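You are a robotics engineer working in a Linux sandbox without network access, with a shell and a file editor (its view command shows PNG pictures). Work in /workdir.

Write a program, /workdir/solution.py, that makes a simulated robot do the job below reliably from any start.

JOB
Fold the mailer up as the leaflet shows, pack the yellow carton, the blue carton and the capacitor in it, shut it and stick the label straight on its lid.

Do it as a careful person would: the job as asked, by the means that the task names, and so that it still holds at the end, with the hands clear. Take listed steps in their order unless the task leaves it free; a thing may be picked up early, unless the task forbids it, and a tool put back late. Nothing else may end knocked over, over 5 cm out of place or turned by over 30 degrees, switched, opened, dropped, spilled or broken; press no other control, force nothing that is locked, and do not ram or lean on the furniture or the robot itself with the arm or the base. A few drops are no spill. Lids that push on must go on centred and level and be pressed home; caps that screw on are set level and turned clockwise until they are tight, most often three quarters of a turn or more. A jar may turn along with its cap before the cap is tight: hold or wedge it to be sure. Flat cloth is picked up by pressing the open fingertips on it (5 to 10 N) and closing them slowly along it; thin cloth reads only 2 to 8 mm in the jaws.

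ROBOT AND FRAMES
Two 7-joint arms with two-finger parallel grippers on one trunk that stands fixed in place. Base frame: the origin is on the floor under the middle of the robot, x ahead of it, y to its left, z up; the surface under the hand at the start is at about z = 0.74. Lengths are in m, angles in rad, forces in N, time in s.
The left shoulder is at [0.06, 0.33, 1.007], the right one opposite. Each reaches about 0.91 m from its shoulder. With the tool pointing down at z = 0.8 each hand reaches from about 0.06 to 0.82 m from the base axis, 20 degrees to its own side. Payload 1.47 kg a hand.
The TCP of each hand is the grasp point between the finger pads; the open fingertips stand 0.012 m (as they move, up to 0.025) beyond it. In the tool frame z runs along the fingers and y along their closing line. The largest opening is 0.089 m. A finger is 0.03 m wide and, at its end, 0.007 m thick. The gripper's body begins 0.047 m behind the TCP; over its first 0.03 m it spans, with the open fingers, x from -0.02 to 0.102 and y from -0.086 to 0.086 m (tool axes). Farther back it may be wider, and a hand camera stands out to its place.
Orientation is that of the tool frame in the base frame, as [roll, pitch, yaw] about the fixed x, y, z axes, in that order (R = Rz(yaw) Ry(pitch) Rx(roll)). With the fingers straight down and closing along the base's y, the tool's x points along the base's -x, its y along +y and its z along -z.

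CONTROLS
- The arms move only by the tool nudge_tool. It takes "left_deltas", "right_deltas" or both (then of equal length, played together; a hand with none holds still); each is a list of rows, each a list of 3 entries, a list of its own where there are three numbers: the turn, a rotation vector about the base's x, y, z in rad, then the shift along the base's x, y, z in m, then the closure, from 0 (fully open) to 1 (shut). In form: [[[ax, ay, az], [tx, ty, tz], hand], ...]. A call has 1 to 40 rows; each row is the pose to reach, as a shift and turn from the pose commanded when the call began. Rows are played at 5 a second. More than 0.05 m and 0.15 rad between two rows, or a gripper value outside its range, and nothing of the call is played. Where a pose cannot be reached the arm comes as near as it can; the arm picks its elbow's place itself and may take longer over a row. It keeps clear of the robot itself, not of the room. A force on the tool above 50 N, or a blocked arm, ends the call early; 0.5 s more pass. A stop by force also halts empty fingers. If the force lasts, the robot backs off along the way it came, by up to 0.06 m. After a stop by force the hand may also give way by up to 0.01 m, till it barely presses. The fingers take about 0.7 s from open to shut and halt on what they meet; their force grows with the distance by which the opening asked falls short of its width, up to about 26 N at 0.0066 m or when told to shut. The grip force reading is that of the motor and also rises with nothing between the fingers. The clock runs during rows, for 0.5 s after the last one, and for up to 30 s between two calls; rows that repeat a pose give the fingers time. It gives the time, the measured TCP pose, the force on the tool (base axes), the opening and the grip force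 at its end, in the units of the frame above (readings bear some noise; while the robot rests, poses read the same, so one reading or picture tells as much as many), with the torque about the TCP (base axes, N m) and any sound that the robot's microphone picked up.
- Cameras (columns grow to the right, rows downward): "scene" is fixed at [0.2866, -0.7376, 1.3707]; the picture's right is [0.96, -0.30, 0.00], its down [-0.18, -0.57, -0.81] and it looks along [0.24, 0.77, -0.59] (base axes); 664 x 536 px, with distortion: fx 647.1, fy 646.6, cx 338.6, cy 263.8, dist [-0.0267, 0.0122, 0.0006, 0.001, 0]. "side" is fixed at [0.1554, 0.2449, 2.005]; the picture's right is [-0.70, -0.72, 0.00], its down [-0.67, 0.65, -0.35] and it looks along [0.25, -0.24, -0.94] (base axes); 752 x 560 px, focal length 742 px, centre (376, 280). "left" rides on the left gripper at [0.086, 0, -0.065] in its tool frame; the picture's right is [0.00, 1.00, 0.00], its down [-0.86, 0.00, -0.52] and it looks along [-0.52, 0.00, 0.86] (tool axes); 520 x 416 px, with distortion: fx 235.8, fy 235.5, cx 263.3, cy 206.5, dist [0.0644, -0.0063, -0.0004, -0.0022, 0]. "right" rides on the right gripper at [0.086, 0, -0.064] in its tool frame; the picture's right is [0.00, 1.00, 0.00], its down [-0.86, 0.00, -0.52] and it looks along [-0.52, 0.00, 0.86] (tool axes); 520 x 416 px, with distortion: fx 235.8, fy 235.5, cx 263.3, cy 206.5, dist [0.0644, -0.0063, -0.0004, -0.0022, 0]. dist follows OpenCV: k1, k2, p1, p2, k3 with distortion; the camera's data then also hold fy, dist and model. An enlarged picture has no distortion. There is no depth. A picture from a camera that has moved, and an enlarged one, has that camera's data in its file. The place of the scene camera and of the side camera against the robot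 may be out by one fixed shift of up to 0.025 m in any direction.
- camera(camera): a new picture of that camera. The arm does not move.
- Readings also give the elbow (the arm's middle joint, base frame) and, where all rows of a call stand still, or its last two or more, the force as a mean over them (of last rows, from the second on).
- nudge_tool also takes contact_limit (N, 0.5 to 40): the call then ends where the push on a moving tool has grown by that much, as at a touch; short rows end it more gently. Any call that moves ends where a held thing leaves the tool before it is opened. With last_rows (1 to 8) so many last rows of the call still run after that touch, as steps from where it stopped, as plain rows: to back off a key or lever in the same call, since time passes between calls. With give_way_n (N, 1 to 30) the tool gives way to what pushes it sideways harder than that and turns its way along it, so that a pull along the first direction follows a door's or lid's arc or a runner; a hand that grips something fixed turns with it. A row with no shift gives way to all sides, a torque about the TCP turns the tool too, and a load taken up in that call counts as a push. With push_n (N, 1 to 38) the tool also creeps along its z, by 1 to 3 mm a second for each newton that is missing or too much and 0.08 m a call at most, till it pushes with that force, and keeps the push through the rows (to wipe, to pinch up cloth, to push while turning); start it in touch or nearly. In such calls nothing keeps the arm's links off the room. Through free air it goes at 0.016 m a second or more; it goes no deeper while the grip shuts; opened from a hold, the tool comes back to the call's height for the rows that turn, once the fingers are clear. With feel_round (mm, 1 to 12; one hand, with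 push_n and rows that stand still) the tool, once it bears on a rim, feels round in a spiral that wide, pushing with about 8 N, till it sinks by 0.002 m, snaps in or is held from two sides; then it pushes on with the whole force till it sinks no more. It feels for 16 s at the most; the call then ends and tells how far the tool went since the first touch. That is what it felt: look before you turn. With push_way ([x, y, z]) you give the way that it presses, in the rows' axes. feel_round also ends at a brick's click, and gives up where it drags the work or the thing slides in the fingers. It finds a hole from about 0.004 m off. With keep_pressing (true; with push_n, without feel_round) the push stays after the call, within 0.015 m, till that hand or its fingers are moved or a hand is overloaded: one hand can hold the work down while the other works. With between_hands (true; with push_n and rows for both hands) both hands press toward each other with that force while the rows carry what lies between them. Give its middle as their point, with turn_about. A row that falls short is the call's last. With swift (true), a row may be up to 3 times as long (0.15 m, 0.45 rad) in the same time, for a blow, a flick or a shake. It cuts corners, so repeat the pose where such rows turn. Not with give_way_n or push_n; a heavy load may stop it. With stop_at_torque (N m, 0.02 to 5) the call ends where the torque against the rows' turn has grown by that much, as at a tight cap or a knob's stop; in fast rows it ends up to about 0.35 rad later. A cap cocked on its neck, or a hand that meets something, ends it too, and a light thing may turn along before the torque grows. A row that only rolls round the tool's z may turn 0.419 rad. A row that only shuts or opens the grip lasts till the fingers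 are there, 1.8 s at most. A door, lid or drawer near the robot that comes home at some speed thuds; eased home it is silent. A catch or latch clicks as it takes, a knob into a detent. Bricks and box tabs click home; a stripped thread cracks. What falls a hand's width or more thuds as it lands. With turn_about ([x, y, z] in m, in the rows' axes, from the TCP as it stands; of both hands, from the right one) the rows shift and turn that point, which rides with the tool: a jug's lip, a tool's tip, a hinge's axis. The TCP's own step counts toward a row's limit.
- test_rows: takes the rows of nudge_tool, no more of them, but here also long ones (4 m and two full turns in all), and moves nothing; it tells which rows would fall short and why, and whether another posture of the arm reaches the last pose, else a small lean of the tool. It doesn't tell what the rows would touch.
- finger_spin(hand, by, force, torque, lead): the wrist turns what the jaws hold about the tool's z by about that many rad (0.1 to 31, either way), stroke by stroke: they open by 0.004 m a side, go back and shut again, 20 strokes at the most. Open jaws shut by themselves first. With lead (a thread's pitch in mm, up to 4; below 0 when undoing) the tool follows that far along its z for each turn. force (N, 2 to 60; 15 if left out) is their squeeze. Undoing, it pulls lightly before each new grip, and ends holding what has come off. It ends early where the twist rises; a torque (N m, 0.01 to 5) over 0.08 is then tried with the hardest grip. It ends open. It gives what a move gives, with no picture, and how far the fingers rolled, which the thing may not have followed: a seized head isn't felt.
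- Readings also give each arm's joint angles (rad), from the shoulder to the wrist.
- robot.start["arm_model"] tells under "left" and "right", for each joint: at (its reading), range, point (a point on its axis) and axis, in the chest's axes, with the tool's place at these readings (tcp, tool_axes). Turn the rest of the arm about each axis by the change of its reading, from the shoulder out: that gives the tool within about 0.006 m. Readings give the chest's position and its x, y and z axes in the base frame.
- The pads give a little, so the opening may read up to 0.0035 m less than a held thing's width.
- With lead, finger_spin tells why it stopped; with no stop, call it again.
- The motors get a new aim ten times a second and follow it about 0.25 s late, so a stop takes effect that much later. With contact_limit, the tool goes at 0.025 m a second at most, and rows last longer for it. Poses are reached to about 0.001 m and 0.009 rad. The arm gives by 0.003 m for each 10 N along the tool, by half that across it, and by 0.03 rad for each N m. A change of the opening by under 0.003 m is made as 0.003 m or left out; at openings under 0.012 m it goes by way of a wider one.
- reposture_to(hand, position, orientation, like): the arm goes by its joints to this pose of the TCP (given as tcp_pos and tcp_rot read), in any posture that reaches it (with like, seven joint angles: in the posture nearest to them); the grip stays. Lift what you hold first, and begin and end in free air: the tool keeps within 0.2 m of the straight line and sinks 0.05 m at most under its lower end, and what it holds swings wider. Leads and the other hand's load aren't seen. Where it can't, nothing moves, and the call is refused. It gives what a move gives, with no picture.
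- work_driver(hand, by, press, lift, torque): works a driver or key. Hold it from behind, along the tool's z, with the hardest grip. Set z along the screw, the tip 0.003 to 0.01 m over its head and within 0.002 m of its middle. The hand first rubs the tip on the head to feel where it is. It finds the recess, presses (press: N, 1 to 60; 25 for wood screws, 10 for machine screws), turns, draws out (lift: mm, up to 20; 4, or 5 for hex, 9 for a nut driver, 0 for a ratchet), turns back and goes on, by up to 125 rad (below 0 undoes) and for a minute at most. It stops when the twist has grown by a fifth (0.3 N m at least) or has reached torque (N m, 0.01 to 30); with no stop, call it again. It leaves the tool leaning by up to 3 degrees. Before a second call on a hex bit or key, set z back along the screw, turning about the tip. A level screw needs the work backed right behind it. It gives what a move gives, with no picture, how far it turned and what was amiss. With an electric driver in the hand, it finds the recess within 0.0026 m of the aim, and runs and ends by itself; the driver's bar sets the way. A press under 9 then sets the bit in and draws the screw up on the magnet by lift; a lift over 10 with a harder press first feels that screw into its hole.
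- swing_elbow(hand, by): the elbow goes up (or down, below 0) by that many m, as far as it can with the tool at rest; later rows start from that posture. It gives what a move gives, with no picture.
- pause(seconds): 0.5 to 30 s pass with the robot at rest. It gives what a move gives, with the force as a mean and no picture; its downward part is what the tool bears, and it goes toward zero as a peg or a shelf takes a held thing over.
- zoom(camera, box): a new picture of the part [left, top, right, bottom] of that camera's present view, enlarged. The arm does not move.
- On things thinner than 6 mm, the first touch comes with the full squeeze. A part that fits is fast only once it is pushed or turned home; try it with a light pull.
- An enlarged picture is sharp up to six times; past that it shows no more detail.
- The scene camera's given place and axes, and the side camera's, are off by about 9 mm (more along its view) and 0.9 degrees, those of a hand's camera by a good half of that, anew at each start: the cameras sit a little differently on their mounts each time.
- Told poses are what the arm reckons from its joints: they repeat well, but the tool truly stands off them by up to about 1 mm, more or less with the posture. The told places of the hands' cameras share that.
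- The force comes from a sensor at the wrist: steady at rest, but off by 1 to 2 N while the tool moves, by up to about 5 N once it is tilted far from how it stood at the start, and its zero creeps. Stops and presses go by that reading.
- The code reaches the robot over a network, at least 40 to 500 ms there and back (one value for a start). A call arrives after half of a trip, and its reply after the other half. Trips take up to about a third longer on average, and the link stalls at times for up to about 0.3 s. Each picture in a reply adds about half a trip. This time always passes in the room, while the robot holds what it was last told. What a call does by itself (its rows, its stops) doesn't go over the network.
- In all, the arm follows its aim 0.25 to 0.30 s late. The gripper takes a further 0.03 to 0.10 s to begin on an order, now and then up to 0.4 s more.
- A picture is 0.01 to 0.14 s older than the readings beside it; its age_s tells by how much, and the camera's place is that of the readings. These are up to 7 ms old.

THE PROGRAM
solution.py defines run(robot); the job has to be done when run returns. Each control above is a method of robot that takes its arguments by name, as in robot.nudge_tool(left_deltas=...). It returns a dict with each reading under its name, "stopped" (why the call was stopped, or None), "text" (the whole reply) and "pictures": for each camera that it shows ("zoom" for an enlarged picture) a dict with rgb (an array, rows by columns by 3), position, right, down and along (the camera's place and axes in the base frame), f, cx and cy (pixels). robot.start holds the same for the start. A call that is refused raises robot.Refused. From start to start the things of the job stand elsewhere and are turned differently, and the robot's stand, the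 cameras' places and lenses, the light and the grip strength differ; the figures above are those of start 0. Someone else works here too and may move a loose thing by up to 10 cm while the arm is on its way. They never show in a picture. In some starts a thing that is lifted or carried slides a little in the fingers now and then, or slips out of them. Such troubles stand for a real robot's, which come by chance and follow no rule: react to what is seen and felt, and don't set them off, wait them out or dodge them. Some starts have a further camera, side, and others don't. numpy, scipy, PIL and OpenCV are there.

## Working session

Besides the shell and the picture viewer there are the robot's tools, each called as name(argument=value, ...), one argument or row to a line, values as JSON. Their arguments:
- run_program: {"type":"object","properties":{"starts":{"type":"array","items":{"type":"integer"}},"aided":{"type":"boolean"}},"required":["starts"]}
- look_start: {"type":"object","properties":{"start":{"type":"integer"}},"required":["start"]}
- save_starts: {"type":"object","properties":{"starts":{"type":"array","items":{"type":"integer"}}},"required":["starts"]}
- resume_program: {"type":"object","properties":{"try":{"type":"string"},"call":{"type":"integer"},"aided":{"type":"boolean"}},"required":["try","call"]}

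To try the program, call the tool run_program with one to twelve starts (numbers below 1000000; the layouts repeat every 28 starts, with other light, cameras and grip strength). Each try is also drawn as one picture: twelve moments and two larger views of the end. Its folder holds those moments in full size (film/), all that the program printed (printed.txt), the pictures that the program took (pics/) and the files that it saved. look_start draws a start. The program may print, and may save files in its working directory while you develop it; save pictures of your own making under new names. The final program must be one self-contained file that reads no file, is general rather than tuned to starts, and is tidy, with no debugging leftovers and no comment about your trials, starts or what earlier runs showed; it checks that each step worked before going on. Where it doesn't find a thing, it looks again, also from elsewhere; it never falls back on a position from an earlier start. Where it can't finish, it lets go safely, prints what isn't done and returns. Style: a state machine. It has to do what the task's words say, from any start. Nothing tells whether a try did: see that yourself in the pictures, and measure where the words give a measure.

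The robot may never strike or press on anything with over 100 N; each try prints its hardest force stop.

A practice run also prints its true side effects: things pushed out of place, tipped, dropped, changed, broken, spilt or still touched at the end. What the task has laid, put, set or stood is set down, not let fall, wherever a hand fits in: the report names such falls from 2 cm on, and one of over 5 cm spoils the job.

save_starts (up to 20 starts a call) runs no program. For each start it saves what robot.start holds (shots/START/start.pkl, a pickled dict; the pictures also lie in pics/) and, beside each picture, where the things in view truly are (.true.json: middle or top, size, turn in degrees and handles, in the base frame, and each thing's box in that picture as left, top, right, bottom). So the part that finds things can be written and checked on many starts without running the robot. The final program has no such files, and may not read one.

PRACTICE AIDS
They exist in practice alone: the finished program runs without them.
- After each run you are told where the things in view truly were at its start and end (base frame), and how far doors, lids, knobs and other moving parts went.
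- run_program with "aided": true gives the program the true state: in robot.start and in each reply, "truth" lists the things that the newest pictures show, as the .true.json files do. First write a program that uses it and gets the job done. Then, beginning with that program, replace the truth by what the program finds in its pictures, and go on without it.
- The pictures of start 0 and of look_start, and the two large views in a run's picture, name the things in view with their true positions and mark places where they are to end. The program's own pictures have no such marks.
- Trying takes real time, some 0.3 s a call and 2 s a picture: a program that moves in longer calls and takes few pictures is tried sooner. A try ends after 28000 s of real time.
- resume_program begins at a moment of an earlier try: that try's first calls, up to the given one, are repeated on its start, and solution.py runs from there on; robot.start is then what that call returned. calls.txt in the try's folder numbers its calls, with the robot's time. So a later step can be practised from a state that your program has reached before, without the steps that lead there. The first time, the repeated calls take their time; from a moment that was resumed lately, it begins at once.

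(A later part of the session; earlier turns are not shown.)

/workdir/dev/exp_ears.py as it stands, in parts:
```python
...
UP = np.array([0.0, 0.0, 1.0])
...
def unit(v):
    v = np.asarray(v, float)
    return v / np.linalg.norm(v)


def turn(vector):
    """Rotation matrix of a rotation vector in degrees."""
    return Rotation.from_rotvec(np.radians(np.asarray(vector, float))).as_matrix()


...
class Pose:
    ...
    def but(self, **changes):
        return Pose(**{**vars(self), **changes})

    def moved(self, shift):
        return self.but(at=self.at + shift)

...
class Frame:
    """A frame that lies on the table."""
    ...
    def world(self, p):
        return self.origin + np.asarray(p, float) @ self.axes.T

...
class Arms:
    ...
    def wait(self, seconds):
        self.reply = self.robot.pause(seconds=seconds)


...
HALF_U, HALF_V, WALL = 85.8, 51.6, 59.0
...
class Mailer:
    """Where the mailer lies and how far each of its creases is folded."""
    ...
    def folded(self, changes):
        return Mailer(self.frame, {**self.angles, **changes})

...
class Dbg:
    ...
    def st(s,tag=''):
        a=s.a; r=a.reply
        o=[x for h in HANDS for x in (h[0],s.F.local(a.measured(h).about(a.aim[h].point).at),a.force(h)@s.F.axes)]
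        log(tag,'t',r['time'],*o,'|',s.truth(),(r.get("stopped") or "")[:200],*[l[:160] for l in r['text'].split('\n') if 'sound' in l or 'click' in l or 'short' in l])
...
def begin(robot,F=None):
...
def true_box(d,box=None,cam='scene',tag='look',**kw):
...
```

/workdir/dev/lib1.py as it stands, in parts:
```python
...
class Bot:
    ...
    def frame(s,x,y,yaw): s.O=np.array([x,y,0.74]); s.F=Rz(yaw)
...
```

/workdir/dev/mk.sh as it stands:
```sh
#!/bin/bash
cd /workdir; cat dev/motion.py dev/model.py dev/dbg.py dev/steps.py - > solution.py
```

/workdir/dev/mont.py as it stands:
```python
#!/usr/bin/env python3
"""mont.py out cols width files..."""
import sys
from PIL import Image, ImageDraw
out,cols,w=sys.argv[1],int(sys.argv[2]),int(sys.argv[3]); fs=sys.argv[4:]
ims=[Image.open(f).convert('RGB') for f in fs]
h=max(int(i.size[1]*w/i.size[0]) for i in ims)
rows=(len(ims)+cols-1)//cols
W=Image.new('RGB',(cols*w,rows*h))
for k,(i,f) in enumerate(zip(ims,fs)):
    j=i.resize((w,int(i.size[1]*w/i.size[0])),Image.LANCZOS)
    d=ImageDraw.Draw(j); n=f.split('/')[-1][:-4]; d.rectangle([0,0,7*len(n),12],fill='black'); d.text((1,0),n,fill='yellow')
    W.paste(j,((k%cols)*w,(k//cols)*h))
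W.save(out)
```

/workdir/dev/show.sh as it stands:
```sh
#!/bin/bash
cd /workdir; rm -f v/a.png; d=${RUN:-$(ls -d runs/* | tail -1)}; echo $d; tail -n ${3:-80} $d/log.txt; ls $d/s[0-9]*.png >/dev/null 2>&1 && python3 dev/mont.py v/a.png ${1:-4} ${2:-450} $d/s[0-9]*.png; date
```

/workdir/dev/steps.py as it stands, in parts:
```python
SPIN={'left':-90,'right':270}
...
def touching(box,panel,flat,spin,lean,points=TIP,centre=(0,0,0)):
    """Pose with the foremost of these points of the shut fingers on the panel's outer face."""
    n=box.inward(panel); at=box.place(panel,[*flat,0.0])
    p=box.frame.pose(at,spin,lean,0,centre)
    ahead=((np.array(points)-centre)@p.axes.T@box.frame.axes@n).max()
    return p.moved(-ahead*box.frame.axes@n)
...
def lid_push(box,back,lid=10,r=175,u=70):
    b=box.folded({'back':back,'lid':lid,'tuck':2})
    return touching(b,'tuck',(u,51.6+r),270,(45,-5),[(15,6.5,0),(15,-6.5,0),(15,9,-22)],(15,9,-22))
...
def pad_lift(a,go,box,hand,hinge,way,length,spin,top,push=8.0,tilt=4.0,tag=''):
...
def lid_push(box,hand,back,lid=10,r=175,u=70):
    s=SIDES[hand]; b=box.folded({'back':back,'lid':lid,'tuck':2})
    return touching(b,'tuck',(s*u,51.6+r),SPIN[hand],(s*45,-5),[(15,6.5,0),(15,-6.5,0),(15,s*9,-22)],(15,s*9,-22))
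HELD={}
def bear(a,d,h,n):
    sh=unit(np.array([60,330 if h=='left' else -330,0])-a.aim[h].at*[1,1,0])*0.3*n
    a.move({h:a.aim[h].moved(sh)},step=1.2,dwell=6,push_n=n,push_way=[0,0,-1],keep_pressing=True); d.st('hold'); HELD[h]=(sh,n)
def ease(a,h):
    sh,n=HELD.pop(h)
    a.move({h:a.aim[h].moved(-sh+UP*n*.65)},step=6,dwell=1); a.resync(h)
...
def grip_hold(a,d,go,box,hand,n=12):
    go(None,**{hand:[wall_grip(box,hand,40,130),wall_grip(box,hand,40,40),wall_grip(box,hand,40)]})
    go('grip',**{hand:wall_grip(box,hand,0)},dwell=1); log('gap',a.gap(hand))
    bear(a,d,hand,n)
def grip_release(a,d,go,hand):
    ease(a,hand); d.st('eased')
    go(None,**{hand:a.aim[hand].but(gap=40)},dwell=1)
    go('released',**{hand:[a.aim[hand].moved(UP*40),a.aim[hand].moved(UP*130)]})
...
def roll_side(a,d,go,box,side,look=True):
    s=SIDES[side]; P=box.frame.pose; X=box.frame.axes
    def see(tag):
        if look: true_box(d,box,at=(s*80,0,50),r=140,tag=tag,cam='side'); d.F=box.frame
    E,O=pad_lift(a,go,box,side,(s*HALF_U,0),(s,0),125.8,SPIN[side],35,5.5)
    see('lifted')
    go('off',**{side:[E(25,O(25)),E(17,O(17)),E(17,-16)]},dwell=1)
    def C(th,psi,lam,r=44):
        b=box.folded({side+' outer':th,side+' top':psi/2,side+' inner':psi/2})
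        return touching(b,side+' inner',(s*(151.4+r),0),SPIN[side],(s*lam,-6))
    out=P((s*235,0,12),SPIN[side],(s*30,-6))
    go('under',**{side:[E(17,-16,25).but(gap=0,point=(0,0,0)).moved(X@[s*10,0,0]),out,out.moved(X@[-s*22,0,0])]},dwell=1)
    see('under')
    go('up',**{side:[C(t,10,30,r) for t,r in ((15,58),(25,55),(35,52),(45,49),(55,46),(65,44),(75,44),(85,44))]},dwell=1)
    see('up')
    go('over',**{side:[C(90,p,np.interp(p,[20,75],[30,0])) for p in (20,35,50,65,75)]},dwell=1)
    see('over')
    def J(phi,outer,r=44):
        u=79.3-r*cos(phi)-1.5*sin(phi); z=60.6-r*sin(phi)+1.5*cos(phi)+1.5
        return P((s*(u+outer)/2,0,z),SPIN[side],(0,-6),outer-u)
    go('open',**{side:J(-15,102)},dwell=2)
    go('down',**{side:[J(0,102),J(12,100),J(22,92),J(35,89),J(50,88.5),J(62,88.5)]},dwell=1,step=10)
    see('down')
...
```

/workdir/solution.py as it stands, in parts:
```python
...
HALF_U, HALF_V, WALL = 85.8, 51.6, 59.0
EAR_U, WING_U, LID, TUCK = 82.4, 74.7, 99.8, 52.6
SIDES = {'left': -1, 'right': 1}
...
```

resume_program(
  try="029_start24",
  call=104,
  aided=true,
)

```text
start 24: the program ran to its end; ended at 270 s after 22 calls; force stops 2, the hardest at 50 N; side effects: sp box front is still touched; picture: runs/030_start24/film.png
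truly, at the start (base frame, m): mailer middle [0.459, -0.003, 0.741], turned -90.0 degrees; yellow carton middle [0.593, 0.233, 0.749], turned 115.0 degrees; mailer inside top [0.463, -0.003, 0.743], turned -90.0 degrees; blue carton middle [0.627, 0.369, 0.748], turned -101.0 degrees; capacitor middle [0.706, 0.151, 0.749], turned 141.0 degrees; label middle [0.548, -0.341, 0.816], turned -77.0 degrees; mailer left inner wall middle [0.457, 0.177, 0.741], turned to -0.0 degrees (shut 90.0, open 0.0); mailer left wall top middle [0.458, 0.145, 0.741], turned to -0.0 degrees (shut 90.0, open 0.0); mailer left outer wall middle [0.458, 0.112, 0.741], turned to -0.0 degrees (shut 90.0, open 0.0); mailer right front ear middle [0.38, -0.109, 0.741], turned to -0.0 degrees (shut 90.0, open 0.0); mailer left front ear middle [0.378, 0.101, 0.741], turned to -0.0 degrees (shut 90.0, open 0.0); mailer right outer wall middle [0.459, -0.119, 0.741], turned to -0.0 degrees (shut 90.0, open 0.0); mailer front wall middle [0.378, -0.004, 0.741], turned to -0.0 degrees (shut 90.0, open 0.0); mailer right wall top middle [0.459, -0.152, 0.741], turned to -0.0 degrees (shut 90.0, open 0.0); mailer left back ear middle [0.537, 0.102, 0.741], turned to 0.0 degrees (shut 90.0, open 0.0); mailer right inner wall middle [0.46, -0.184, 0.741], turned to -0.0 degrees (shut 90.0, open 0.0)
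truly, at the end (base frame, m): mailer middle [0.512, -0.013, 0.741], turned -89.0 degrees; yellow carton middle [0.593, 0.233, 0.749], turned 115.0 degrees; mailer inside top [0.516, -0.013, 0.743], turned -89.0 degrees; blue carton middle [0.627, 0.369, 0.748], turned -101.0 degrees; capacitor middle [0.706, 0.151, 0.749], turned 141.0 degrees; label middle [0.547, -0.342, 0.816], turned -77.0 degrees; mailer right front ear middle [0.484, -0.099, 0.771], turned to 82.5 degrees (shut 90.0, open 0.0); mailer front wall middle [0.459, -0.014, 0.771], turned to 86.7 degrees (shut 90.0, open 0.0); mailer right outer wall middle [0.515, -0.129, 0.742], turned to 0.1 degrees (shut 90.0, open 0.0); mailer right back ear middle [0.555, -0.11, 0.772], turned to 47.1 degrees (shut 90.0, open 0.0); mailer right wall top middle [0.516, -0.161, 0.742], turned to -0.3 degrees (shut 90.0, open 0.0); mailer back wall middle [0.569, -0.012, 0.771], turned to 79.4 degrees (shut 90.0, open 0.0); mailer right lid wing middle [0.579, -0.107, 0.85], turned to 6.2 degrees (shut 90.0, open 0.0); mailer left lid wing middle [0.577, 0.084, 0.849], turned to 0.0 degrees (shut 90.0, open 0.0); mailer left front ear middle [0.48, 0.071, 0.771], turned to 83.1 degrees (shut 90.0, open 0.0); mailer lid middle [0.579, -0.011, 0.849], turned to 5.1 degrees (shut 90.0, open 0.0)
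truly, parts that move: mailer left inner wall turns from 90 (shut) to 0 (open) degrees: -0 at the start, -0 to 1.5 on the way, 0.5 at the end; mailer left wall top turns from 90 (shut) to 0 (open) degrees: -0 at the start, -0 to 1.7 on the way, 0.3 at the end; mailer left outer wall turns from 90 (shut) to 0 (open) degrees: -0 at the start, -0 to 2.1 on the way, 0 at the end; mailer right front ear turns from 90 (shut) to 0 (open) degrees: -0 at the start, -1.1 to 141.8 on the way, 82.5 at the end; mailer left front ear turns from 90 (shut) to 0 (open) degrees: -0 at the start, -1.1 to 143.3 on the way, 83.1 at the end; mailer right outer wall turns from 90 (shut) to 0 (open) degrees: -0 at the start, -0 to 0.3 on the way, 0.1 at the end; mailer front wall turns from 90 (shut) to 0 (open) degrees: -0 at the start, -0 to 87.2 on the way, 86.7 at the end; mailer right wall top turns from 90 (shut) to 0 (open) degrees: -0 at the start, -0.3 to -0 on the way, -0.3 at the end
```

```bash
cd /workdir; dev/show.sh 4 420; tail -1 $(ls -d runs/* | tail -1)/calls.txt
```

```text
runs/030_start24
   snap look M[0, 0, 2] y0 t0 Rfe=83 F=87 Rbe=47 B=72 Lfe=83
edge t 243.1 l [-210.7, 0.3, 0.4] [-4.3, -0.8, 2.2] r [44.9, -52.2, 34.3] [0.5, -0.4, 11.7] | M[0, 0, 2] y0 t0 Rfe=83 F=87 Lfe=83 Lbe=82 Rbe=47 
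  df [-4.4, -0.5, 2.0]
lift1 t 244.9 l [-210.3, 0.5, 7.5] [-4.0, 0.4, 0.4] r [45.1, -52.2, 34.2] [0.9, -0.5, 11.7] | M[1, 0, 1] y0 t0 Lin=2 Ltop=2 Rfe=83 Lout=2 F=87 Lfe=83 Lbe=82 Rbe=47 
  df [-4.1, 0.7, 0.3]
lift t 247.2 l [-186.7, -0.3, 70.6] [0.1, -0.2, 0.2] r [45.2, -52.2, 34.1] [0.9, -0.5, 11.5] | M[1, 0, 2] y0 t0 Rfe=82 F=87 Lfe=83 Lbe=82 Rbe=47 
  df [0.0, 0.1, 0.1]
   snap lifted M[1, 0, 2] y0 t0 Rfe=82 F=87 Lfe=83 Lbe=82 Rbe=47
off t 249.2 l [-221.8, -0.1, 41.2] [0.4, -0.3, 0.3] r [45.2, -52.2, 34.1] [0.8, -0.3, 11.5] | M[1, 0, 2] y0 t0 Rfe=82 F=87 Lfe=83 Lbe=82 Rbe=47 
under t 251.5 l [-213.8, -0.3, 12.1] [0.8, -0.6, 0.2] r [45.1, -52.1, 34.1] [1.2, -1.3, 12.8] | M[1, 0, 2] y0 t0 Rfe=82 F=87 Rbe=47 B=72 Lfe=83 
   snap under M[1, 0, 1] y0 t0 Rfe=82 F=87 Rbe=47 B=72 Lfe=83
up t 254.6 l [-95.2, -0.0, 112.1] [0.6, -0.6, 0.2] r [45.1, -52.1, 34.1] [0.4, -0.7, 12.3] | M[1, 0, 1] y0 t0 Rfe=82 F=87 Lfe=83 Lbe=82 Rbe=47 B=72 
   snap up M[1, 0, 2] y0 t0 Rfe=82 F=87 Lfe=83 Lbe=82 Rbe=47 B=72
over t 257.6 l [-40.9, 0.3, 82.2] [-0.0, -0.2, 0.4] r [45.1, -52.1, 34.0] [0.5, -1.0, 12.4] | M[1, 0, 2] y0 t0 Rfe=82 F=87 Lfe=83 lid=6 Lbe=82 B=72 Rbe=47 
   snap over M[1, 0, 1] y0 t0 Rfe=82 F=87 Lfe=83 lid=6 Lbe=82 B=72 Rbe=47
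open t 259.5 l [-70.3, -0.4, 75.2] [-0.2, -0.2, 0.4] r [45.1, -52.0, 34.0] [0.5, -0.6, 12.0] | M[1, 0, 1] y0 t0 Rfe=82 F=87 Lfe=83 Lbe=82 lid=6 Rbe=47 B=72 
down t 261.8 l [-74.1, -1.8, 24.0] [-0.8, -3.9, 2.9] r [45.5, -50.6, 33.9] [0.3, 0.5, 11.5] | M[2, 2, 1] y-1 t0 Lfe=83 Lbe=74 Rfe=82 F=87 B=83 Rbe=47 
   snap down M[2, 2, 1] y-1 t0 Lfe=83 Lbe=74 Rfe=82 F=87 B=83 Rbe=47
pinch t 265.4 l [-82.4, -1.2, 24.6] [1.7, -3.5, 1.2] r [45.3, -50.5, 33.5] [0.3, 1.3, 12.2] | M[2, 3, 1] y-2 t0 Lfe=88 Lbe=82 Rfe=82 F=86 Rbe=47 
gap 3.1 -2.072, -0.283, 2.601, 2.332, 0.965, 0.52, 1.267]
right_elbow: [0.144, -0.233, 1.2758]
left joints allow a turn about the tool's z of: [1.222, -5.236]
chest position: [-0.0002, -0.0001, 1.007]
chest axes: [[1.0, 0.0, 0.0003], [0.0, 1.0, 0.0], [-0.0003, 0.0, 1.0]]
stops so far: 2, the hardest at 50 N
   snap pinch M[2, 3, 1] y-2 t0 Lfe=88 Lbe=82 Rfe=82 F=86 Rbe=47
let t 267.4 l [-83.7, 0.1, 24.4] [0.1, -0.3, 0.4] r [45.0, -50.9, 33.2] [-0.3, 1.6, 12.3] | M[1, 2, 2] y-1 t0 Lfe=83 Lbe=68 Rfe=82 F=87 B=80 
away t 269.4 l [-142.5, -30.6, 164.2] [0.3, -0.0, 0.1] r [45.0, -50.9, 33.3] [0.2, 1.7, 12.8] | M[1, 1, 2] y-1 t0 Rfe=82 F=87 Rbe=47 B=79 Rwing=6 Lfe=83 lid=5 
   snap done M[1, 1, 2] y-1 t0 Rfe=82 F=87 Rbe=47 B=79 Rwing=6 Lfe=83 lid=5
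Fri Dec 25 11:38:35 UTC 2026
126 269.5 s zoom
```

View /workdir/v/a.png

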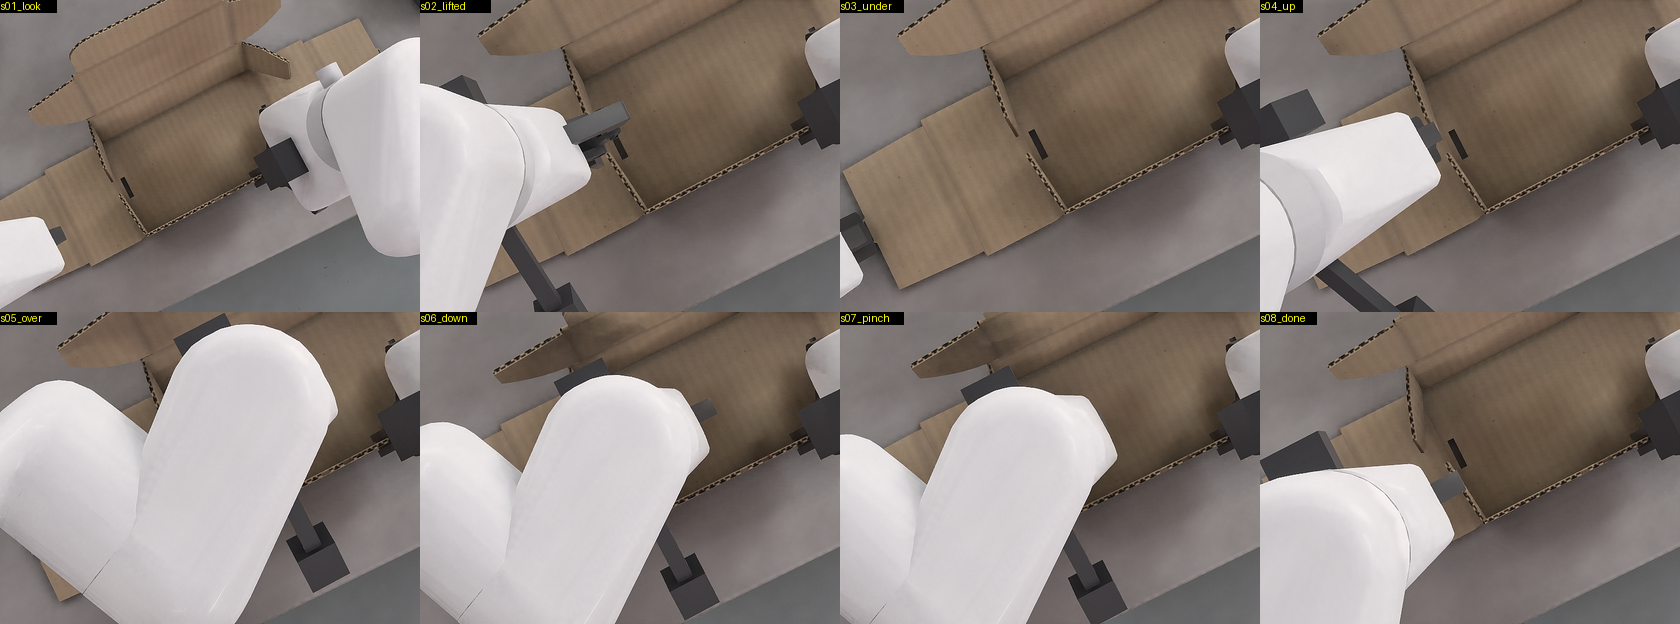

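```bash
cd /workdir
python3 - <<'EOF'
s=open('dev/steps.py').read()
i=s.index("    E,O=pad_lift(a,go,box,side,(s*HALF_U"); j=s.index("    def C(th,psi")
s=s[:i]+"""    other='left' if s>0 else 'right'
    ease(a,other); level=a.aim[other]
    axis=X@[0,-s*8.0,0]; pivot=box.frame.world((-s*HALF_U,0,0))
    tilted=level.but(at=pivot+turn(axis)@(level.at-pivot),lean=level.lean+(X@[-s*8.0,0,0])[:2])
    out=P((s*240,0,10),SPIN[side],(s*30,-6))
    go('tilt',**{other:[level,tilted],side:[out.moved(UP*100),out]},dwell=1)
    see('tilted')
"""+s[j:]
i=s.index("    out=P((s*235"); j=s.index("    see('under')")
s=s[:i]+"""    go('under',**{side:out.moved(X@[-s*38,0,0])},dwell=1)
    go('level',**{other:level},step=5)
    bear(a,d,other,12)
"""+s[j:]
s=s.replace("((15,58),(25,55)","((12,52),(22,52)")
s=s.replace("    see('under')\n","    see('under')\n    if d.T['mailer '+side+' outer wall']['now']<3: return\n")
open('dev/steps.py','w').write(s)
EOF
dev/mk.sh <<'EOF'
def run(robot):
    a,d,go=begin(robot,Frame(511,-12,-88)); box=Mailer(d.F,{'front':87,'back':72,'lid':6}); P=box.frame.pose
    a.aim['right']=a.aim['right'].but(gap=0); HELD['right']=(unit(np.array([60,-330,0])-a.aim['right'].at*[1,1,0])*3.6,12)
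    box=true_box(d,box,at=(0,0,50),cam='side'); 
    roll_side(a,d,go,box,'left')
EOF
```

```text
(no output)
```

resume_program(
  try="029_start24",
  call=104,
  aided=true,
)

```text
start 24: the program ran to its end; ended at 267 s after 21 calls; force stops 0; side effects: sp box front is still touched; picture: runs/031_start24/film.png
truly, at the start (base frame, m): mailer middle [0.459, -0.003, 0.741], turned -90.0 degrees; yellow carton middle [0.593, 0.233, 0.749], turned 115.0 degrees; mailer inside top [0.463, -0.003, 0.743], turned -90.0 degrees; blue carton middle [0.627, 0.369, 0.748], turned -101.0 degrees; capacitor middle [0.706, 0.151, 0.749], turned 141.0 degrees; label middle [0.548, -0.341, 0.816], turned -77.0 degrees; mailer left inner wall middle [0.457, 0.177, 0.741], turned to -0.0 degrees (shut 90.0, open 0.0); mailer left wall top middle [0.458, 0.145, 0.741], turned to -0.0 degrees (shut 90.0, open 0.0); mailer left outer wall middle [0.458, 0.112, 0.741], turned to -0.0 degrees (shut 90.0, open 0.0); mailer right front ear middle [0.38, -0.109, 0.741], turned to -0.0 degrees (shut 90.0, open 0.0); mailer left front ear middle [0.378, 0.101, 0.741], turned to -0.0 degrees (shut 90.0, open 0.0); mailer right outer wall middle [0.459, -0.119, 0.741], turned to -0.0 degrees (shut 90.0, open 0.0); mailer front wall middle [0.378, -0.004, 0.741], turned to -0.0 degrees (shut 90.0, open 0.0); mailer right wall top middle [0.459, -0.152, 0.741], turned to -0.0 degrees (shut 90.0, open 0.0); mailer left back ear middle [0.537, 0.102, 0.741], turned to 0.0 degrees (shut 90.0, open 0.0); mailer right inner wall middle [0.46, -0.184, 0.741], turned to -0.0 degrees (shut 90.0, open 0.0)
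truly, at the end (base frame, m): mailer middle [0.51, -0.01, 0.742], turned -88.0 degrees; yellow carton middle [0.593, 0.233, 0.749], turned 115.0 degrees; mailer inside top [0.514, -0.01, 0.743], turned -88.0 degrees; blue carton middle [0.627, 0.369, 0.748], turned -101.0 degrees; capacitor middle [0.706, 0.151, 0.749], turned 141.0 degrees; label middle [0.547, -0.342, 0.816], turned -77.0 degrees; mailer right front ear middle [0.483, -0.097, 0.771], turned to 82.5 degrees (shut 90.0, open 0.0); mailer front wall middle [0.457, -0.012, 0.771], turned to 86.6 degrees (shut 90.0, open 0.0); mailer right outer wall middle [0.515, -0.126, 0.742], turned to 0.8 degrees (shut 90.0, open 0.0); mailer right back ear middle [0.558, -0.106, 0.773], turned to 47.1 degrees (shut 90.0, open 0.0); mailer right wall top middle [0.516, -0.159, 0.742], turned to 0.6 degrees (shut 90.0, open 0.0); mailer back wall middle [0.571, -0.008, 0.77], turned to 72.3 degrees (shut 90.0, open 0.0); mailer left inner wall middle [0.507, 0.089, 0.809], turned to 63.3 degrees (shut 90.0, open 0.0); mailer left front ear middle [0.476, 0.073, 0.771], turned to 83.4 degrees (shut 90.0, open 0.0); mailer left wall top middle [0.506, 0.113, 0.79], turned to 34.5 degrees (shut 90.0, open 0.0); mailer left lid wing middle [0.587, 0.089, 0.847], turned to 0.0 degrees (shut 90.0, open 0.0)
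truly, parts that move: mailer left inner wall turns from 90 (shut) to 0 (open) degrees: -0 at the start, -0 to 116.7 on the way, 63.3 at the end; mailer left wall top turns from 90 (shut) to 0 (open) degrees: -0 at the start, -0 to 66.9 on the way, 34.5 at the end; mailer left outer wall turns from 90 (shut) to 0 (open) degrees: -0 at the start, -0 to 90.4 on the way, 89.3 at the end; mailer right front ear turns from 90 (shut) to 0 (open) degrees: -0 at the start, -0 to 82.6 on the way, 82.5 at the end; mailer left front ear turns from 90 (shut) to 0 (open) degrees: -0 at the start, -0 to 90 on the way, 83.4 at the end; mailer right outer wall turns from 90 (shut) to 0 (open) degrees: -0 at the start, -0 to 6.3 on the way, 0.8 at the end; mailer front wall turns from 90 (shut) to 0 (open) degrees: -0 at the start, -0 to 87.4 on the way, 86.6 at the end; mailer right wall top turns from 90 (shut) to 0 (open) degrees: -0 at the start, -0.3 to 0.7 on the way, 0.6 at the end
```

```bash
cd /workdir; dev/show.sh 4 420; tail -1 $(ls -d runs/* | tail -1)/calls.txt
```

```text
runs/031_start24
   snap look M[0, 0, 2] y0 t0 Rfe=83 F=87 Rbe=47 B=72 Lfe=83
tilt t 242.0 l [-240.3, 0.1, 9.9] [0.7, -0.5, 0.3] r [50.3, -52.1, 40.6] [-0.1, 0.5, 0.5] | M[2, -1, 13] y0 t7 Rfe=82 F=87 Rout=6 Rbe=47 Rtop=1 B=72 Lfe=83 
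   snap tilted M[2, -1, 13] y0 t7 Rfe=82 F=87 Rout=6 Rbe=47 Rtop=1 B=72 Lfe=83
under t 243.8 l [-202.9, 0.3, 10.1] [-0.6, -0.4, 0.0] r [51.1, -51.9, 40.5] [1.1, 0.8, 0.3] | M[2, 0, 13] y0 t7 Rfe=82 F=87 Ltop=1 Rout=6 Lout=2 Rbe=47 Rtop=1 B=72 Lfe=83 
level t 245.2 l [-202.5, -0.1, 10.1] [-0.0, -0.5, 0.0] r [45.4, -51.2, 35.5] [1.2, 0.5, 0.5] | M[1, 0, 2] y0 t0 Lin=7 Rfe=82 F=87 Ltop=7 Rout=1 Lout=11 Rbe=47 Rtop=1 B=72 Lfe=83 
hold t 247.7 l [-202.7, -0.2, 10.2] [-0.5, -0.6, -0.1] r [45.2, -52.1, 34.6] [0.7, -0.3, 11.7] | M[1, 0, 2] y0 t0 Lin=7 Rfe=82 F=87 Ltop=7 Rout=1 Lout=11 Rbe=47 Rtop=1 B=72 Lfe=83 
   snap under M[1, 0, 2] y0 t0 Lin=7 Rfe=82 F=87 Ltop=7 Rout=1 Lout=11 Rbe=47 Rtop=1 B=72 Lfe=83
up t 250.8 l [-94.9, 0.3, 111.9] [0.1, -0.5, -0.1] r [45.1, -52.1, 34.6] [1.4, -0.7, 13.2] | M[1, 0, 2] y0 t0 Lin=7 Rfe=82 F=87 Ltop=8 Rout=1 Lout=82 Lfe=88 Lbe=86 Rbe=47 
   snap up M[1, 0, 2] y0 t0 Lin=7 Rfe=82 F=87 Ltop=8 Rout=1 Lout=82 Lfe=88 Lbe=86 Rbe=47
over t 253.9 l [-41.4, 1.0, 82.7] [-0.8, 0.3, 1.7] r [45.1, -52.1, 34.5] [1.6, -0.3, 13.2] | M[1, 0, 2] y0 t0 Lin=13 Rfe=82 F=87 Ltop=56 Lout=90 Lfe=90 Lbe=96 lid=6 Rout=1 
   snap over M[1, 0, 2] y0 t0 Lin=13 Rfe=82 F=87 Ltop=56 Lout=90 Lfe=90 Lbe=96 lid=6 Rout=1
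open t 255.7 l [-69.4, -0.0, 75.9] [-0.3, 0.1, 1.7] r [45.1, -52.0, 34.5] [1.0, -0.1, 12.3] | M[1, 0, 1] y0 t0 Lin=12 Ltop=67 Rfe=82 F=87 Lout=90 Lfe=89 Lbe=97 Rout=1 lid=6 
down t 258.7 l [-71.7, 0.6, 26.1] [-0.2, 0.3, 1.9] r [45.0, -52.0, 34.3] [0.8, -0.3, 12.2] | M[0, 0, 1] y0 t0 Lin=96 Ltop=53 Lout=89 Lfe=89 Lbe=90 Rfe=82 F=87 B=72 Rout=1 stopped in row 8 (left hand): the held thing left the tool; the commanded pose is now the measured one
   snap down M[0, 0, 1] y0 t0 Lin=96 Ltop=53 Lout=89 Lfe=89 Lbe=89 Rfe=82 F=87 B=72 Rout=1
pinch t 261.8 l [-80.3, -0.5, 26.8] [3.4, -1.4, 2.6] r [43.1, -52.3, 34.1] [-1.7, 0.9, 12.1] | M[-1, 0, 1] y0 t0 Ltop=51 Lin=117 Lout=90 Lfe=90 Lbe=89 Rfe=82 F=87 Rout=1 B=72 
gap 16.8 2.073, -0.279, 2.604, 2.332, 0.956, 0.524, 1.26]
right_elbow: [0.1428, -0.234, 1.2762]
left joints allow a turn about the tool's z of: [1.222, -5.236]
chest position: [-0.0002, -0.0001, 1.007]
chest axes: [[1.0, 0.0, 0.0003], [0.0, 1.0, 0.0], [-0.0003, 0.0, 1.0]]
stops so far: 2, the hardest at 50 N
   snap pinch M[-1, 0, 1] y0 t0 Ltop=51 Lin=117 Lout=90 Lfe=90 Lbe=89 Rfe=82 F=87 Rout=1 B=72
let t 264.2 l [-80.0, 0.2, 28.7] [3.8, -0.0, 4.1] r [43.0, -52.3, 34.0] [-1.6, 1.2, 11.6] | M[-1, 0, 1] y0 t0 Ltop=45 Lin=110 Lout=89 Lfe=89 Lbe=89 Rfe=82 F=86 Rout=1 B=72 
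away t 266.2 l [-143.4, -30.2, 166.2] [0.3, -0.1, 0.4] r [42.7, -52.4, 34.0] [-1.9, 0.7, 13.0] | M[-2, 0, 2] y0 t0 Rfe=82 F=87 Rout=1 Rbe=47 Rtop=1 B=72 Lin=63 Lfe=83 Ltop=34 
   snap done M[-2, 0, 2] y0 t0 Rfe=82 F=87 Rout=1 Rbe=47 Rtop=1 B=72 Lin=63 Lfe=83 Ltop=34
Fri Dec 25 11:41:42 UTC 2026
125 266.4 s zoom
```

View /workdir/v/a.png

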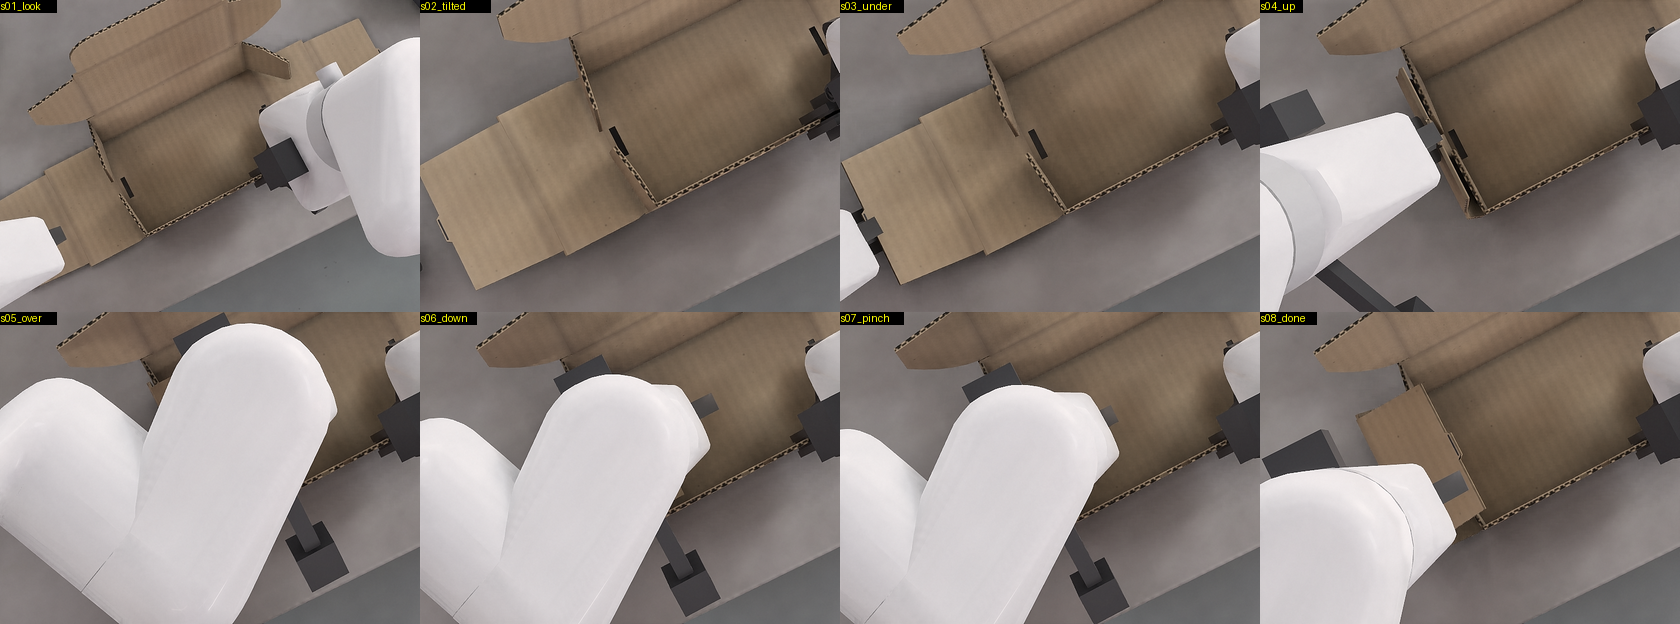

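```bash
cd /workdir
grep -n "" runs/027_start24/calls.txt | sed -n 48,56p | cut -c1-60
cat >> dev/steps.py <<'EOF'
def back_push(box,back,r,u=55):
    """left hand on the outside of the back wall / lid, r from the back crease"""
    w=np.clip((r-50)/125,0,1); lid=10*w
    b=box.folded({'back':back,'lid':lid,'tuck':2*w}); panel='back' if r<59 else 'lid' if r<159 else 'tuck'
    return touching(b,panel,(-(u+(70-u)*w),51.6+r),-90,(-15-30*w,10-15*w),[(15,6.5,0),(15,-6.5,0),(15,-9,-22)],(15,-9*w,-22*w))
EOF
dev/mk.sh <<'EOF'
def run(robot):
    a,d,go=begin(robot,Frame(505,-14,-89)); box=Mailer(d.F,{'front':32,'back':42})
    a.aim['left']=a.aim['left'].but(gap=0); a.aim['right']=a.aim['right'].but(gap=0); HELD['right']=(unit(np.array([60,-330,0])-a.aim['right'].at*[1,1,0])*7.8,26)
    box=true_box(d,box,at=(0,50,50)); P=box.frame.pose
    S=lambda b,lid=10,**k: lid_push(box,'left',b,lid,**k)
    K=lambda b,r: back_push(box,b,r)
    go('over',left=[S(b,min((b-35)/5,10)) for b in list(range(35,130,10))+[132]],dwell=1)
    go('slide',left=[K(134,r) for r in (150,125,100,75,48)],dwell=1)
    box2=true_box(d,box,at=(0,0,50),cam='side'); d.F=box.frame
    go('more',left=[K(b,48) for b in (140,146,151,156)],dwell=1)
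    box2=true_box(d,box,at=(0,0,50)); d.F=box.frame; a.wait(8); d.st('waited')
    go('slide',left=[K(145,48)]+[K(134,r) for r in (48,75,100,125,150)]+[S(132)],dwell=1)
    go('back',left=[S(b,(b-90)/8) for b in range(125,70,-10)]+[S(70,0,u=160)],dwell=1)
    box=true_box(d,box,at=(0,0,50)); P=box.frame.pose
    W=lambda al: touching(box.folded({'front':al}),'front',(30,-51.6-44),-90,(-10,-15),centre=(-15,0,0))
    go('front',left=[P((-200,0,160),-90),P((-100,-120,130),-90),W(20).moved([-25,0,80]),W(20).moved([-25,0,5])],dwell=1)
    go('over',left=[W(b) for b in list(range(35,140,10))+[146]],dwell=1)
    box=true_box(d,box,at=(0,0,50)); a.wait(6); d.st('waited')
    go('back',left=[W(b) for b in range(135,60,-10)]+[W(65).moved([-10,0,100])],dwell=1)
    go(left=P((-200,-80,180),180))
    ease(a,'right'); go(right=[a.aim['right'].moved(UP*60),P((260,-120,200),270)])
    for i in range(3):
        box=true_box(d,box,at=(0,0,50),cam='side'); a.wait(8); d.st('waited')
EOF
```

```text
48:48 95.8 s nudge_tool
49:49 97.3 s nudge_tool
50:50 99.2 s nudge_tool
51:51 102.5 s nudge_tool
52:52 102.7 s zoom
53:53 106.3 s nudge_tool
54:54 106.5 s zoom
55:55 113.4 s pause
56:56 116.6 s nudge_tool
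```

resume_program(
  try="027_start24",
  call=52,
  aided=true,
)

```text
start 24: the program ran to its end; ended at 185 s after 26 calls; force stops 0; side effects: none; picture: runs/032_start24/film.png
truly, at the start (base frame, m): mailer middle [0.459, -0.003, 0.741], turned -90.0 degrees; yellow carton middle [0.593, 0.233, 0.749], turned 115.0 degrees; mailer inside top [0.463, -0.003, 0.743], turned -90.0 degrees; blue carton middle [0.627, 0.369, 0.748], turned -101.0 degrees; capacitor middle [0.706, 0.151, 0.749], turned 141.0 degrees; label middle [0.548, -0.341, 0.816], turned -77.0 degrees; mailer left inner wall middle [0.457, 0.177, 0.741], turned to -0.0 degrees (shut 90.0, open 0.0); mailer left wall top middle [0.458, 0.145, 0.741], turned to -0.0 degrees (shut 90.0, open 0.0); mailer left outer wall middle [0.458, 0.112, 0.741], turned to -0.0 degrees (shut 90.0, open 0.0); mailer right front ear middle [0.38, -0.109, 0.741], turned to -0.0 degrees (shut 90.0, open 0.0); mailer left front ear middle [0.378, 0.101, 0.741], turned to -0.0 degrees (shut 90.0, open 0.0); mailer right outer wall middle [0.459, -0.119, 0.741], turned to -0.0 degrees (shut 90.0, open 0.0); mailer front wall middle [0.378, -0.004, 0.741], turned to -0.0 degrees (shut 90.0, open 0.0); mailer right wall top middle [0.459, -0.152, 0.741], turned to -0.0 degrees (shut 90.0, open 0.0); mailer left back ear middle [0.537, 0.102, 0.741], turned to 0.0 degrees (shut 90.0, open 0.0); mailer right inner wall middle [0.46, -0.184, 0.741], turned to -0.0 degrees (shut 90.0, open 0.0)
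truly, at the end (base frame, m): mailer middle [0.507, -0.013, 0.742], turned -89.0 degrees; yellow carton middle [0.593, 0.233, 0.749], turned 115.0 degrees; mailer inside top [0.511, -0.013, 0.743], turned -89.0 degrees; blue carton middle [0.627, 0.369, 0.748], turned -101.0 degrees; capacitor middle [0.706, 0.151, 0.749], turned 141.0 degrees; label middle [0.548, -0.341, 0.816], turned -77.0 degrees; mailer left lid wing middle [0.563, 0.084, 0.85], turned to 0.1 degrees (shut 90.0, open 0.0); mailer left front ear middle [0.449, 0.091, 0.769], turned to -1.0 degrees (shut 90.0, open 0.0); mailer left inner wall middle [0.503, 0.167, 0.742], turned to 0.0 degrees (shut 90.0, open 0.0); mailer left wall top middle [0.504, 0.135, 0.742], turned to 0.0 degrees (shut 90.0, open 0.0); mailer left outer wall middle [0.505, 0.102, 0.742], turned to 0.0 degrees (shut 90.0, open 0.0); mailer left back ear middle [0.562, 0.093, 0.769], turned to -9.9 degrees (shut 90.0, open 0.0); mailer tuck flap middle [0.569, -0.012, 0.926], turned to 1.1 degrees (shut 90.0, open 0.0); mailer right front ear middle [0.454, -0.119, 0.769], turned to -1.0 degrees (shut 90.0, open 0.0); mailer lid middle [0.565, -0.012, 0.85], turned to 1.4 degrees (shut 90.0, open 0.0); mailer front wall middle [0.452, -0.014, 0.77], turned to 82.2 degrees (shut 90.0, open 0.0)
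truly, parts that move: mailer left inner wall turns from 90 (shut) to 0 (open) degrees: -0 at the start, -0 to -0 on the way, 0 at the end; mailer left wall top turns from 90 (shut) to 0 (open) degrees: -0 at the start, -0 to -0 on the way, 0 at the end; mailer left outer wall turns from 90 (shut) to 0 (open) degrees: -0 at the start, -0 to 0.2 on the way, 0 at the end; mailer right front ear turns from 90 (shut) to 0 (open) degrees: -0 at the start, -7.3 to 0.3 on the way, -1 at the end; mailer left front ear turns from 90 (shut) to 0 (open) degrees: -0 at the start, -7.3 to 0.3 on the way, -1 at the end; mailer right outer wall turns from 90 (shut) to 0 (open) degrees: -0 at the start, -0 to 0.9 on the way, 0.1 at the end; mailer front wall turns from 90 (shut) to 0 (open) degrees: -0 at the start, -0 to 140 on the way, 82.2 at the end; mailer right wall top turns from 90 (shut) to 0 (open) degrees: -0 at the start, -1.1 to -0 on the way, -0.7 at the end
```

```bash
cd /workdir; dev/show.sh 4 400; tail -1 $(ls -d runs/* | tail -1)/calls.txt
```

```text
runs/032_start24
   snap look M[-1, 1, 2] y1 t0 Rtop=-1 Rin=1 tuck=1 lid=1
over t 107.4 l [-68.9, -66.8, 133.2] [1.0, -0.5, 0.6] r [156.1, 3.4, 2.7] [-1.2, -0.4, 26.7] | M[0, 0, 2] y0 t0 Rtop=-1 Rin=1 tuck=1 lid=6 
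slide t 109.4 l [-54.8, 21.7, 37.6] [0.0, 1.2, 1.2] r [156.1, 3.5, 2.7] [-1.2, -0.4, 27.0] | M[0, 0, 1] y0 t0 Rtop=-1 Rin=1 B=132 lid=1 
   snap look M[0, 0, 2] y0 t0 Rtop=-1 Rin=1 B=132 lid=1
more t 111.9 l [-54.6, 15.6, 31.8] [-3.8, 5.4, 13.4] r [156.1, 3.5, 2.7] [-0.9, -0.2, 26.6] | M[0, 0, 1] y0 t0 Rtop=-1 Rin=1 Lbe=-7 Rbe=-7 B=141 lid=1 
   snap look M[0, 0, 1] y0 t0 Rtop=-1 Rin=1 Lbe=-8 Rbe=-8 B=141 lid=1
waited t 121.0 l [-54.4, 12.7, 28.3] [-2.8, 3.7, 9.4] r [156.2, 3.5, 2.7] [-0.9, -0.2, 26.7] | M[0, 0, 1] y0 t0 Rtop=-1 Rin=1 Lbe=-24 Rbe=-24 B=147 lid=1 
slide t 123.5 l [-69.5, -66.4, 132.9] [0.6, -0.6, 0.2] r [156.2, 3.5, 2.7] [-1.2, -0.5, 27.1] | M[0, -1, 2] y0 t0 Rtop=-1 Rin=1 Rbe=-10 tuck=1 lid=3 
back t 126.4 l [-159.3, 112.7, 164.8] [0.9, -0.8, -0.1] r [156.2, 3.5, 2.7] [-1.0, 0.3, 24.7] | M[0, -1, 2] y0 t0 Rtop=-1 Rin=1 Rbe=-10 Lbe=-10 B=86 
   snap look M[0, -1, 2] y0 t0 Rtop=-1 Rin=1 Rbe=-10 Lbe=-10 B=86
front t 131.4 l [29.8, -118.0, 18.0] [0.0, 0.0, 0.2] r [155.8, 4.0, 2.7] [-0.9, -0.4, 26.8] | M[0, 0, 2] y-0 t0 Rtop=-1 Rin=1 F=32 Rbe=-10 B=86 
over t 134.7 l [31.7, -18.5, 30.4] [-2.6, -6.3, 6.3] r [156.0, 4.3, 2.7] [-1.2, 0.3, 26.3] | M[0, 2, 1] y-1 t0 Rtop=-1 Rin=1 F=139 Rfe=-4 Rbe=-10 B=86 lid=1 Lfe=-4 
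   snap look M[0, 2, 1] y-1 t0 Rtop=-1 Rin=1 F=139 Rfe=-4 Rbe=-10 B=86 lid=1 Lfe=-4
waited t 141.8 l [31.7, -19.0, 29.7] [-1.6, -4.9, 4.8] r [155.8, 4.1, 2.7] [-1.0, 0.3, 26.4] | M[0, 1, 1] y-0 t0 Rtop=-1 Rin=1 F=140 Rfe=-7 Rbe=-10 B=86 lid=1 Lfe=-7 
back t 144.9 l [30.7, -81.4, 140.5] [0.1, -0.1, 0.0] r [155.8, 4.1, 2.7] [-1.1, 1.1, 26.1] | M[0, 1, 2] y-0 t0 Rtop=-1 Rin=1 Rbe=-10 Rfe=-1 F=82 tuck=1 B=86 lid=1 
   snap look M[0, 0, 2] y-0 t0 Lfe=-1 Lbe=-10 tuck=1 Rfe=-1 lid=1 F=82
waited t 166.8 l [-197.5, -83.7, 179.2] [-0.1, -0.1, 0.0] r [262.5, -117.8, 200.9] [-0.1, 0.2, -0.0] | M[0, 0, 2] y-0 t0 Lfe=-1 Lbe=-10 tuck=1 Rfe=-1 lid=1 F=82 
   snap look M[0, 0, 2] y-0 t0 Lfe=-1 Lbe=-10 tuck=1 Rfe=-1 lid=1 F=82
waited t 176.1 l [-197.4, -83.7, 179.2] [-0.0, -0.1, 0.1] r [262.5, -117.8, 200.9] [-0.1, 0.3, -0.0] | M[0, 0, 2] y-0 t0 Lfe=-1 Lbe=-10 tuck=1 Rfe=-1 lid=1 F=82 
   snap look M[0, 0, 2] y-0 t0 Lfe=-1 Lbe=-10 tuck=1 Rfe=-1 lid=1 F=82
waited t 185.2 l [-197.4, -83.7, 179.3] [0.1, -0.1, 0.1] r [262.5, -117.8, 200.9] [-0.1, 0.2, -0.1] | M[0, 0, 2] y-0 t0 Lfe=-1 Lbe=-10 tuck=1 Rfe=-1 lid=1 F=82 
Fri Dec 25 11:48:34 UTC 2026
78 185.2 s pause
```

```bash
cd /workdir; cp solution.py dev/exp_back.py
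sed -n 70,74p runs/032_start24/calls.txt
cat >> dev/steps.py <<'EOF'
def ear_push(box,side,end,angle):
    s=SIDES[side]; e=-1 if end=='front' else 1; name=f'{side} {end} ear'
    if end=='back': lean=(s*np.interp(angle,[45,100,150],[35,25,15]),np.interp(angle,[20,100,150],[0,-12,-15])); r=np.interp(angle,[45,90],[40,34])
    else: lean=(s*np.interp(angle,[0,100,150],[20,22,15]),0); r=34
    return touching(box.folded({name:angle}),name,(s*(EAR_U+r),e*(HALF_V+11)),SPIN[side],lean)
def fold_ear(a,d,go,box,side,end,top=148,wait=5):
    s=SIDES[side]; e=-1 if end=='front' else 1; X=box.frame.axes
    Q=lambda t: ear_push(box,side,end,t)
    st=Q(-25)
    go(None,**{side:[st.moved(X@[s*35,0,110]),st.moved(X@[s*35,0,30]),st]})
    go(end+' over',**{side:[Q(t) for t in list(range(0,top,15))+[top]]},dwell=1)
    a.wait(wait)
    go(end+' back',**{side:[Q(t) for t in list(range(top-15,55,-15))]+[Q(60).moved(X@[s*35,0,20]),Q(60).moved(X@[s*50,0,110])]})
EOF
sed -i "s/    see('tilted')/    pass/; s/    see('up')/    pass/" dev/steps.py
dev/mk.sh <<'EOF'
def run(robot):
    a,d,go=begin(robot,Frame(507,-13,-89)); box=Mailer(d.F,{'front':82,'back':86,'lid':1}); P=box.frame.pose
    box=true_box(d,box,at=(0,0,50)); 
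    grip_hold(a,d,go,box,'left')
    fold_ear(a,d,go,box,'right','back'); fold_ear(a,d,go,box,'right','front')
    grip_release(a,d,go,'left')
    go(right=P((230,-60,180),0),left=P((-200,-80,180),-90))
    box=true_box(d,box,at=(0,0,50)); 
    grip_hold(a,d,go,box,'right')
    fold_ear(a,d,go,box,'left','back'); fold_ear(a,d,go,box,'left','front')
    box=true_box(d,box,at=(0,0,50)); 
    roll_side(a,d,go,box,'left')
EOF
```

```text
70 153.1 s nudge_tool
71 154.9 s nudge_tool
72 157.7 s nudge_tool
73 157.9 s zoom
74 166.8 s pause
```

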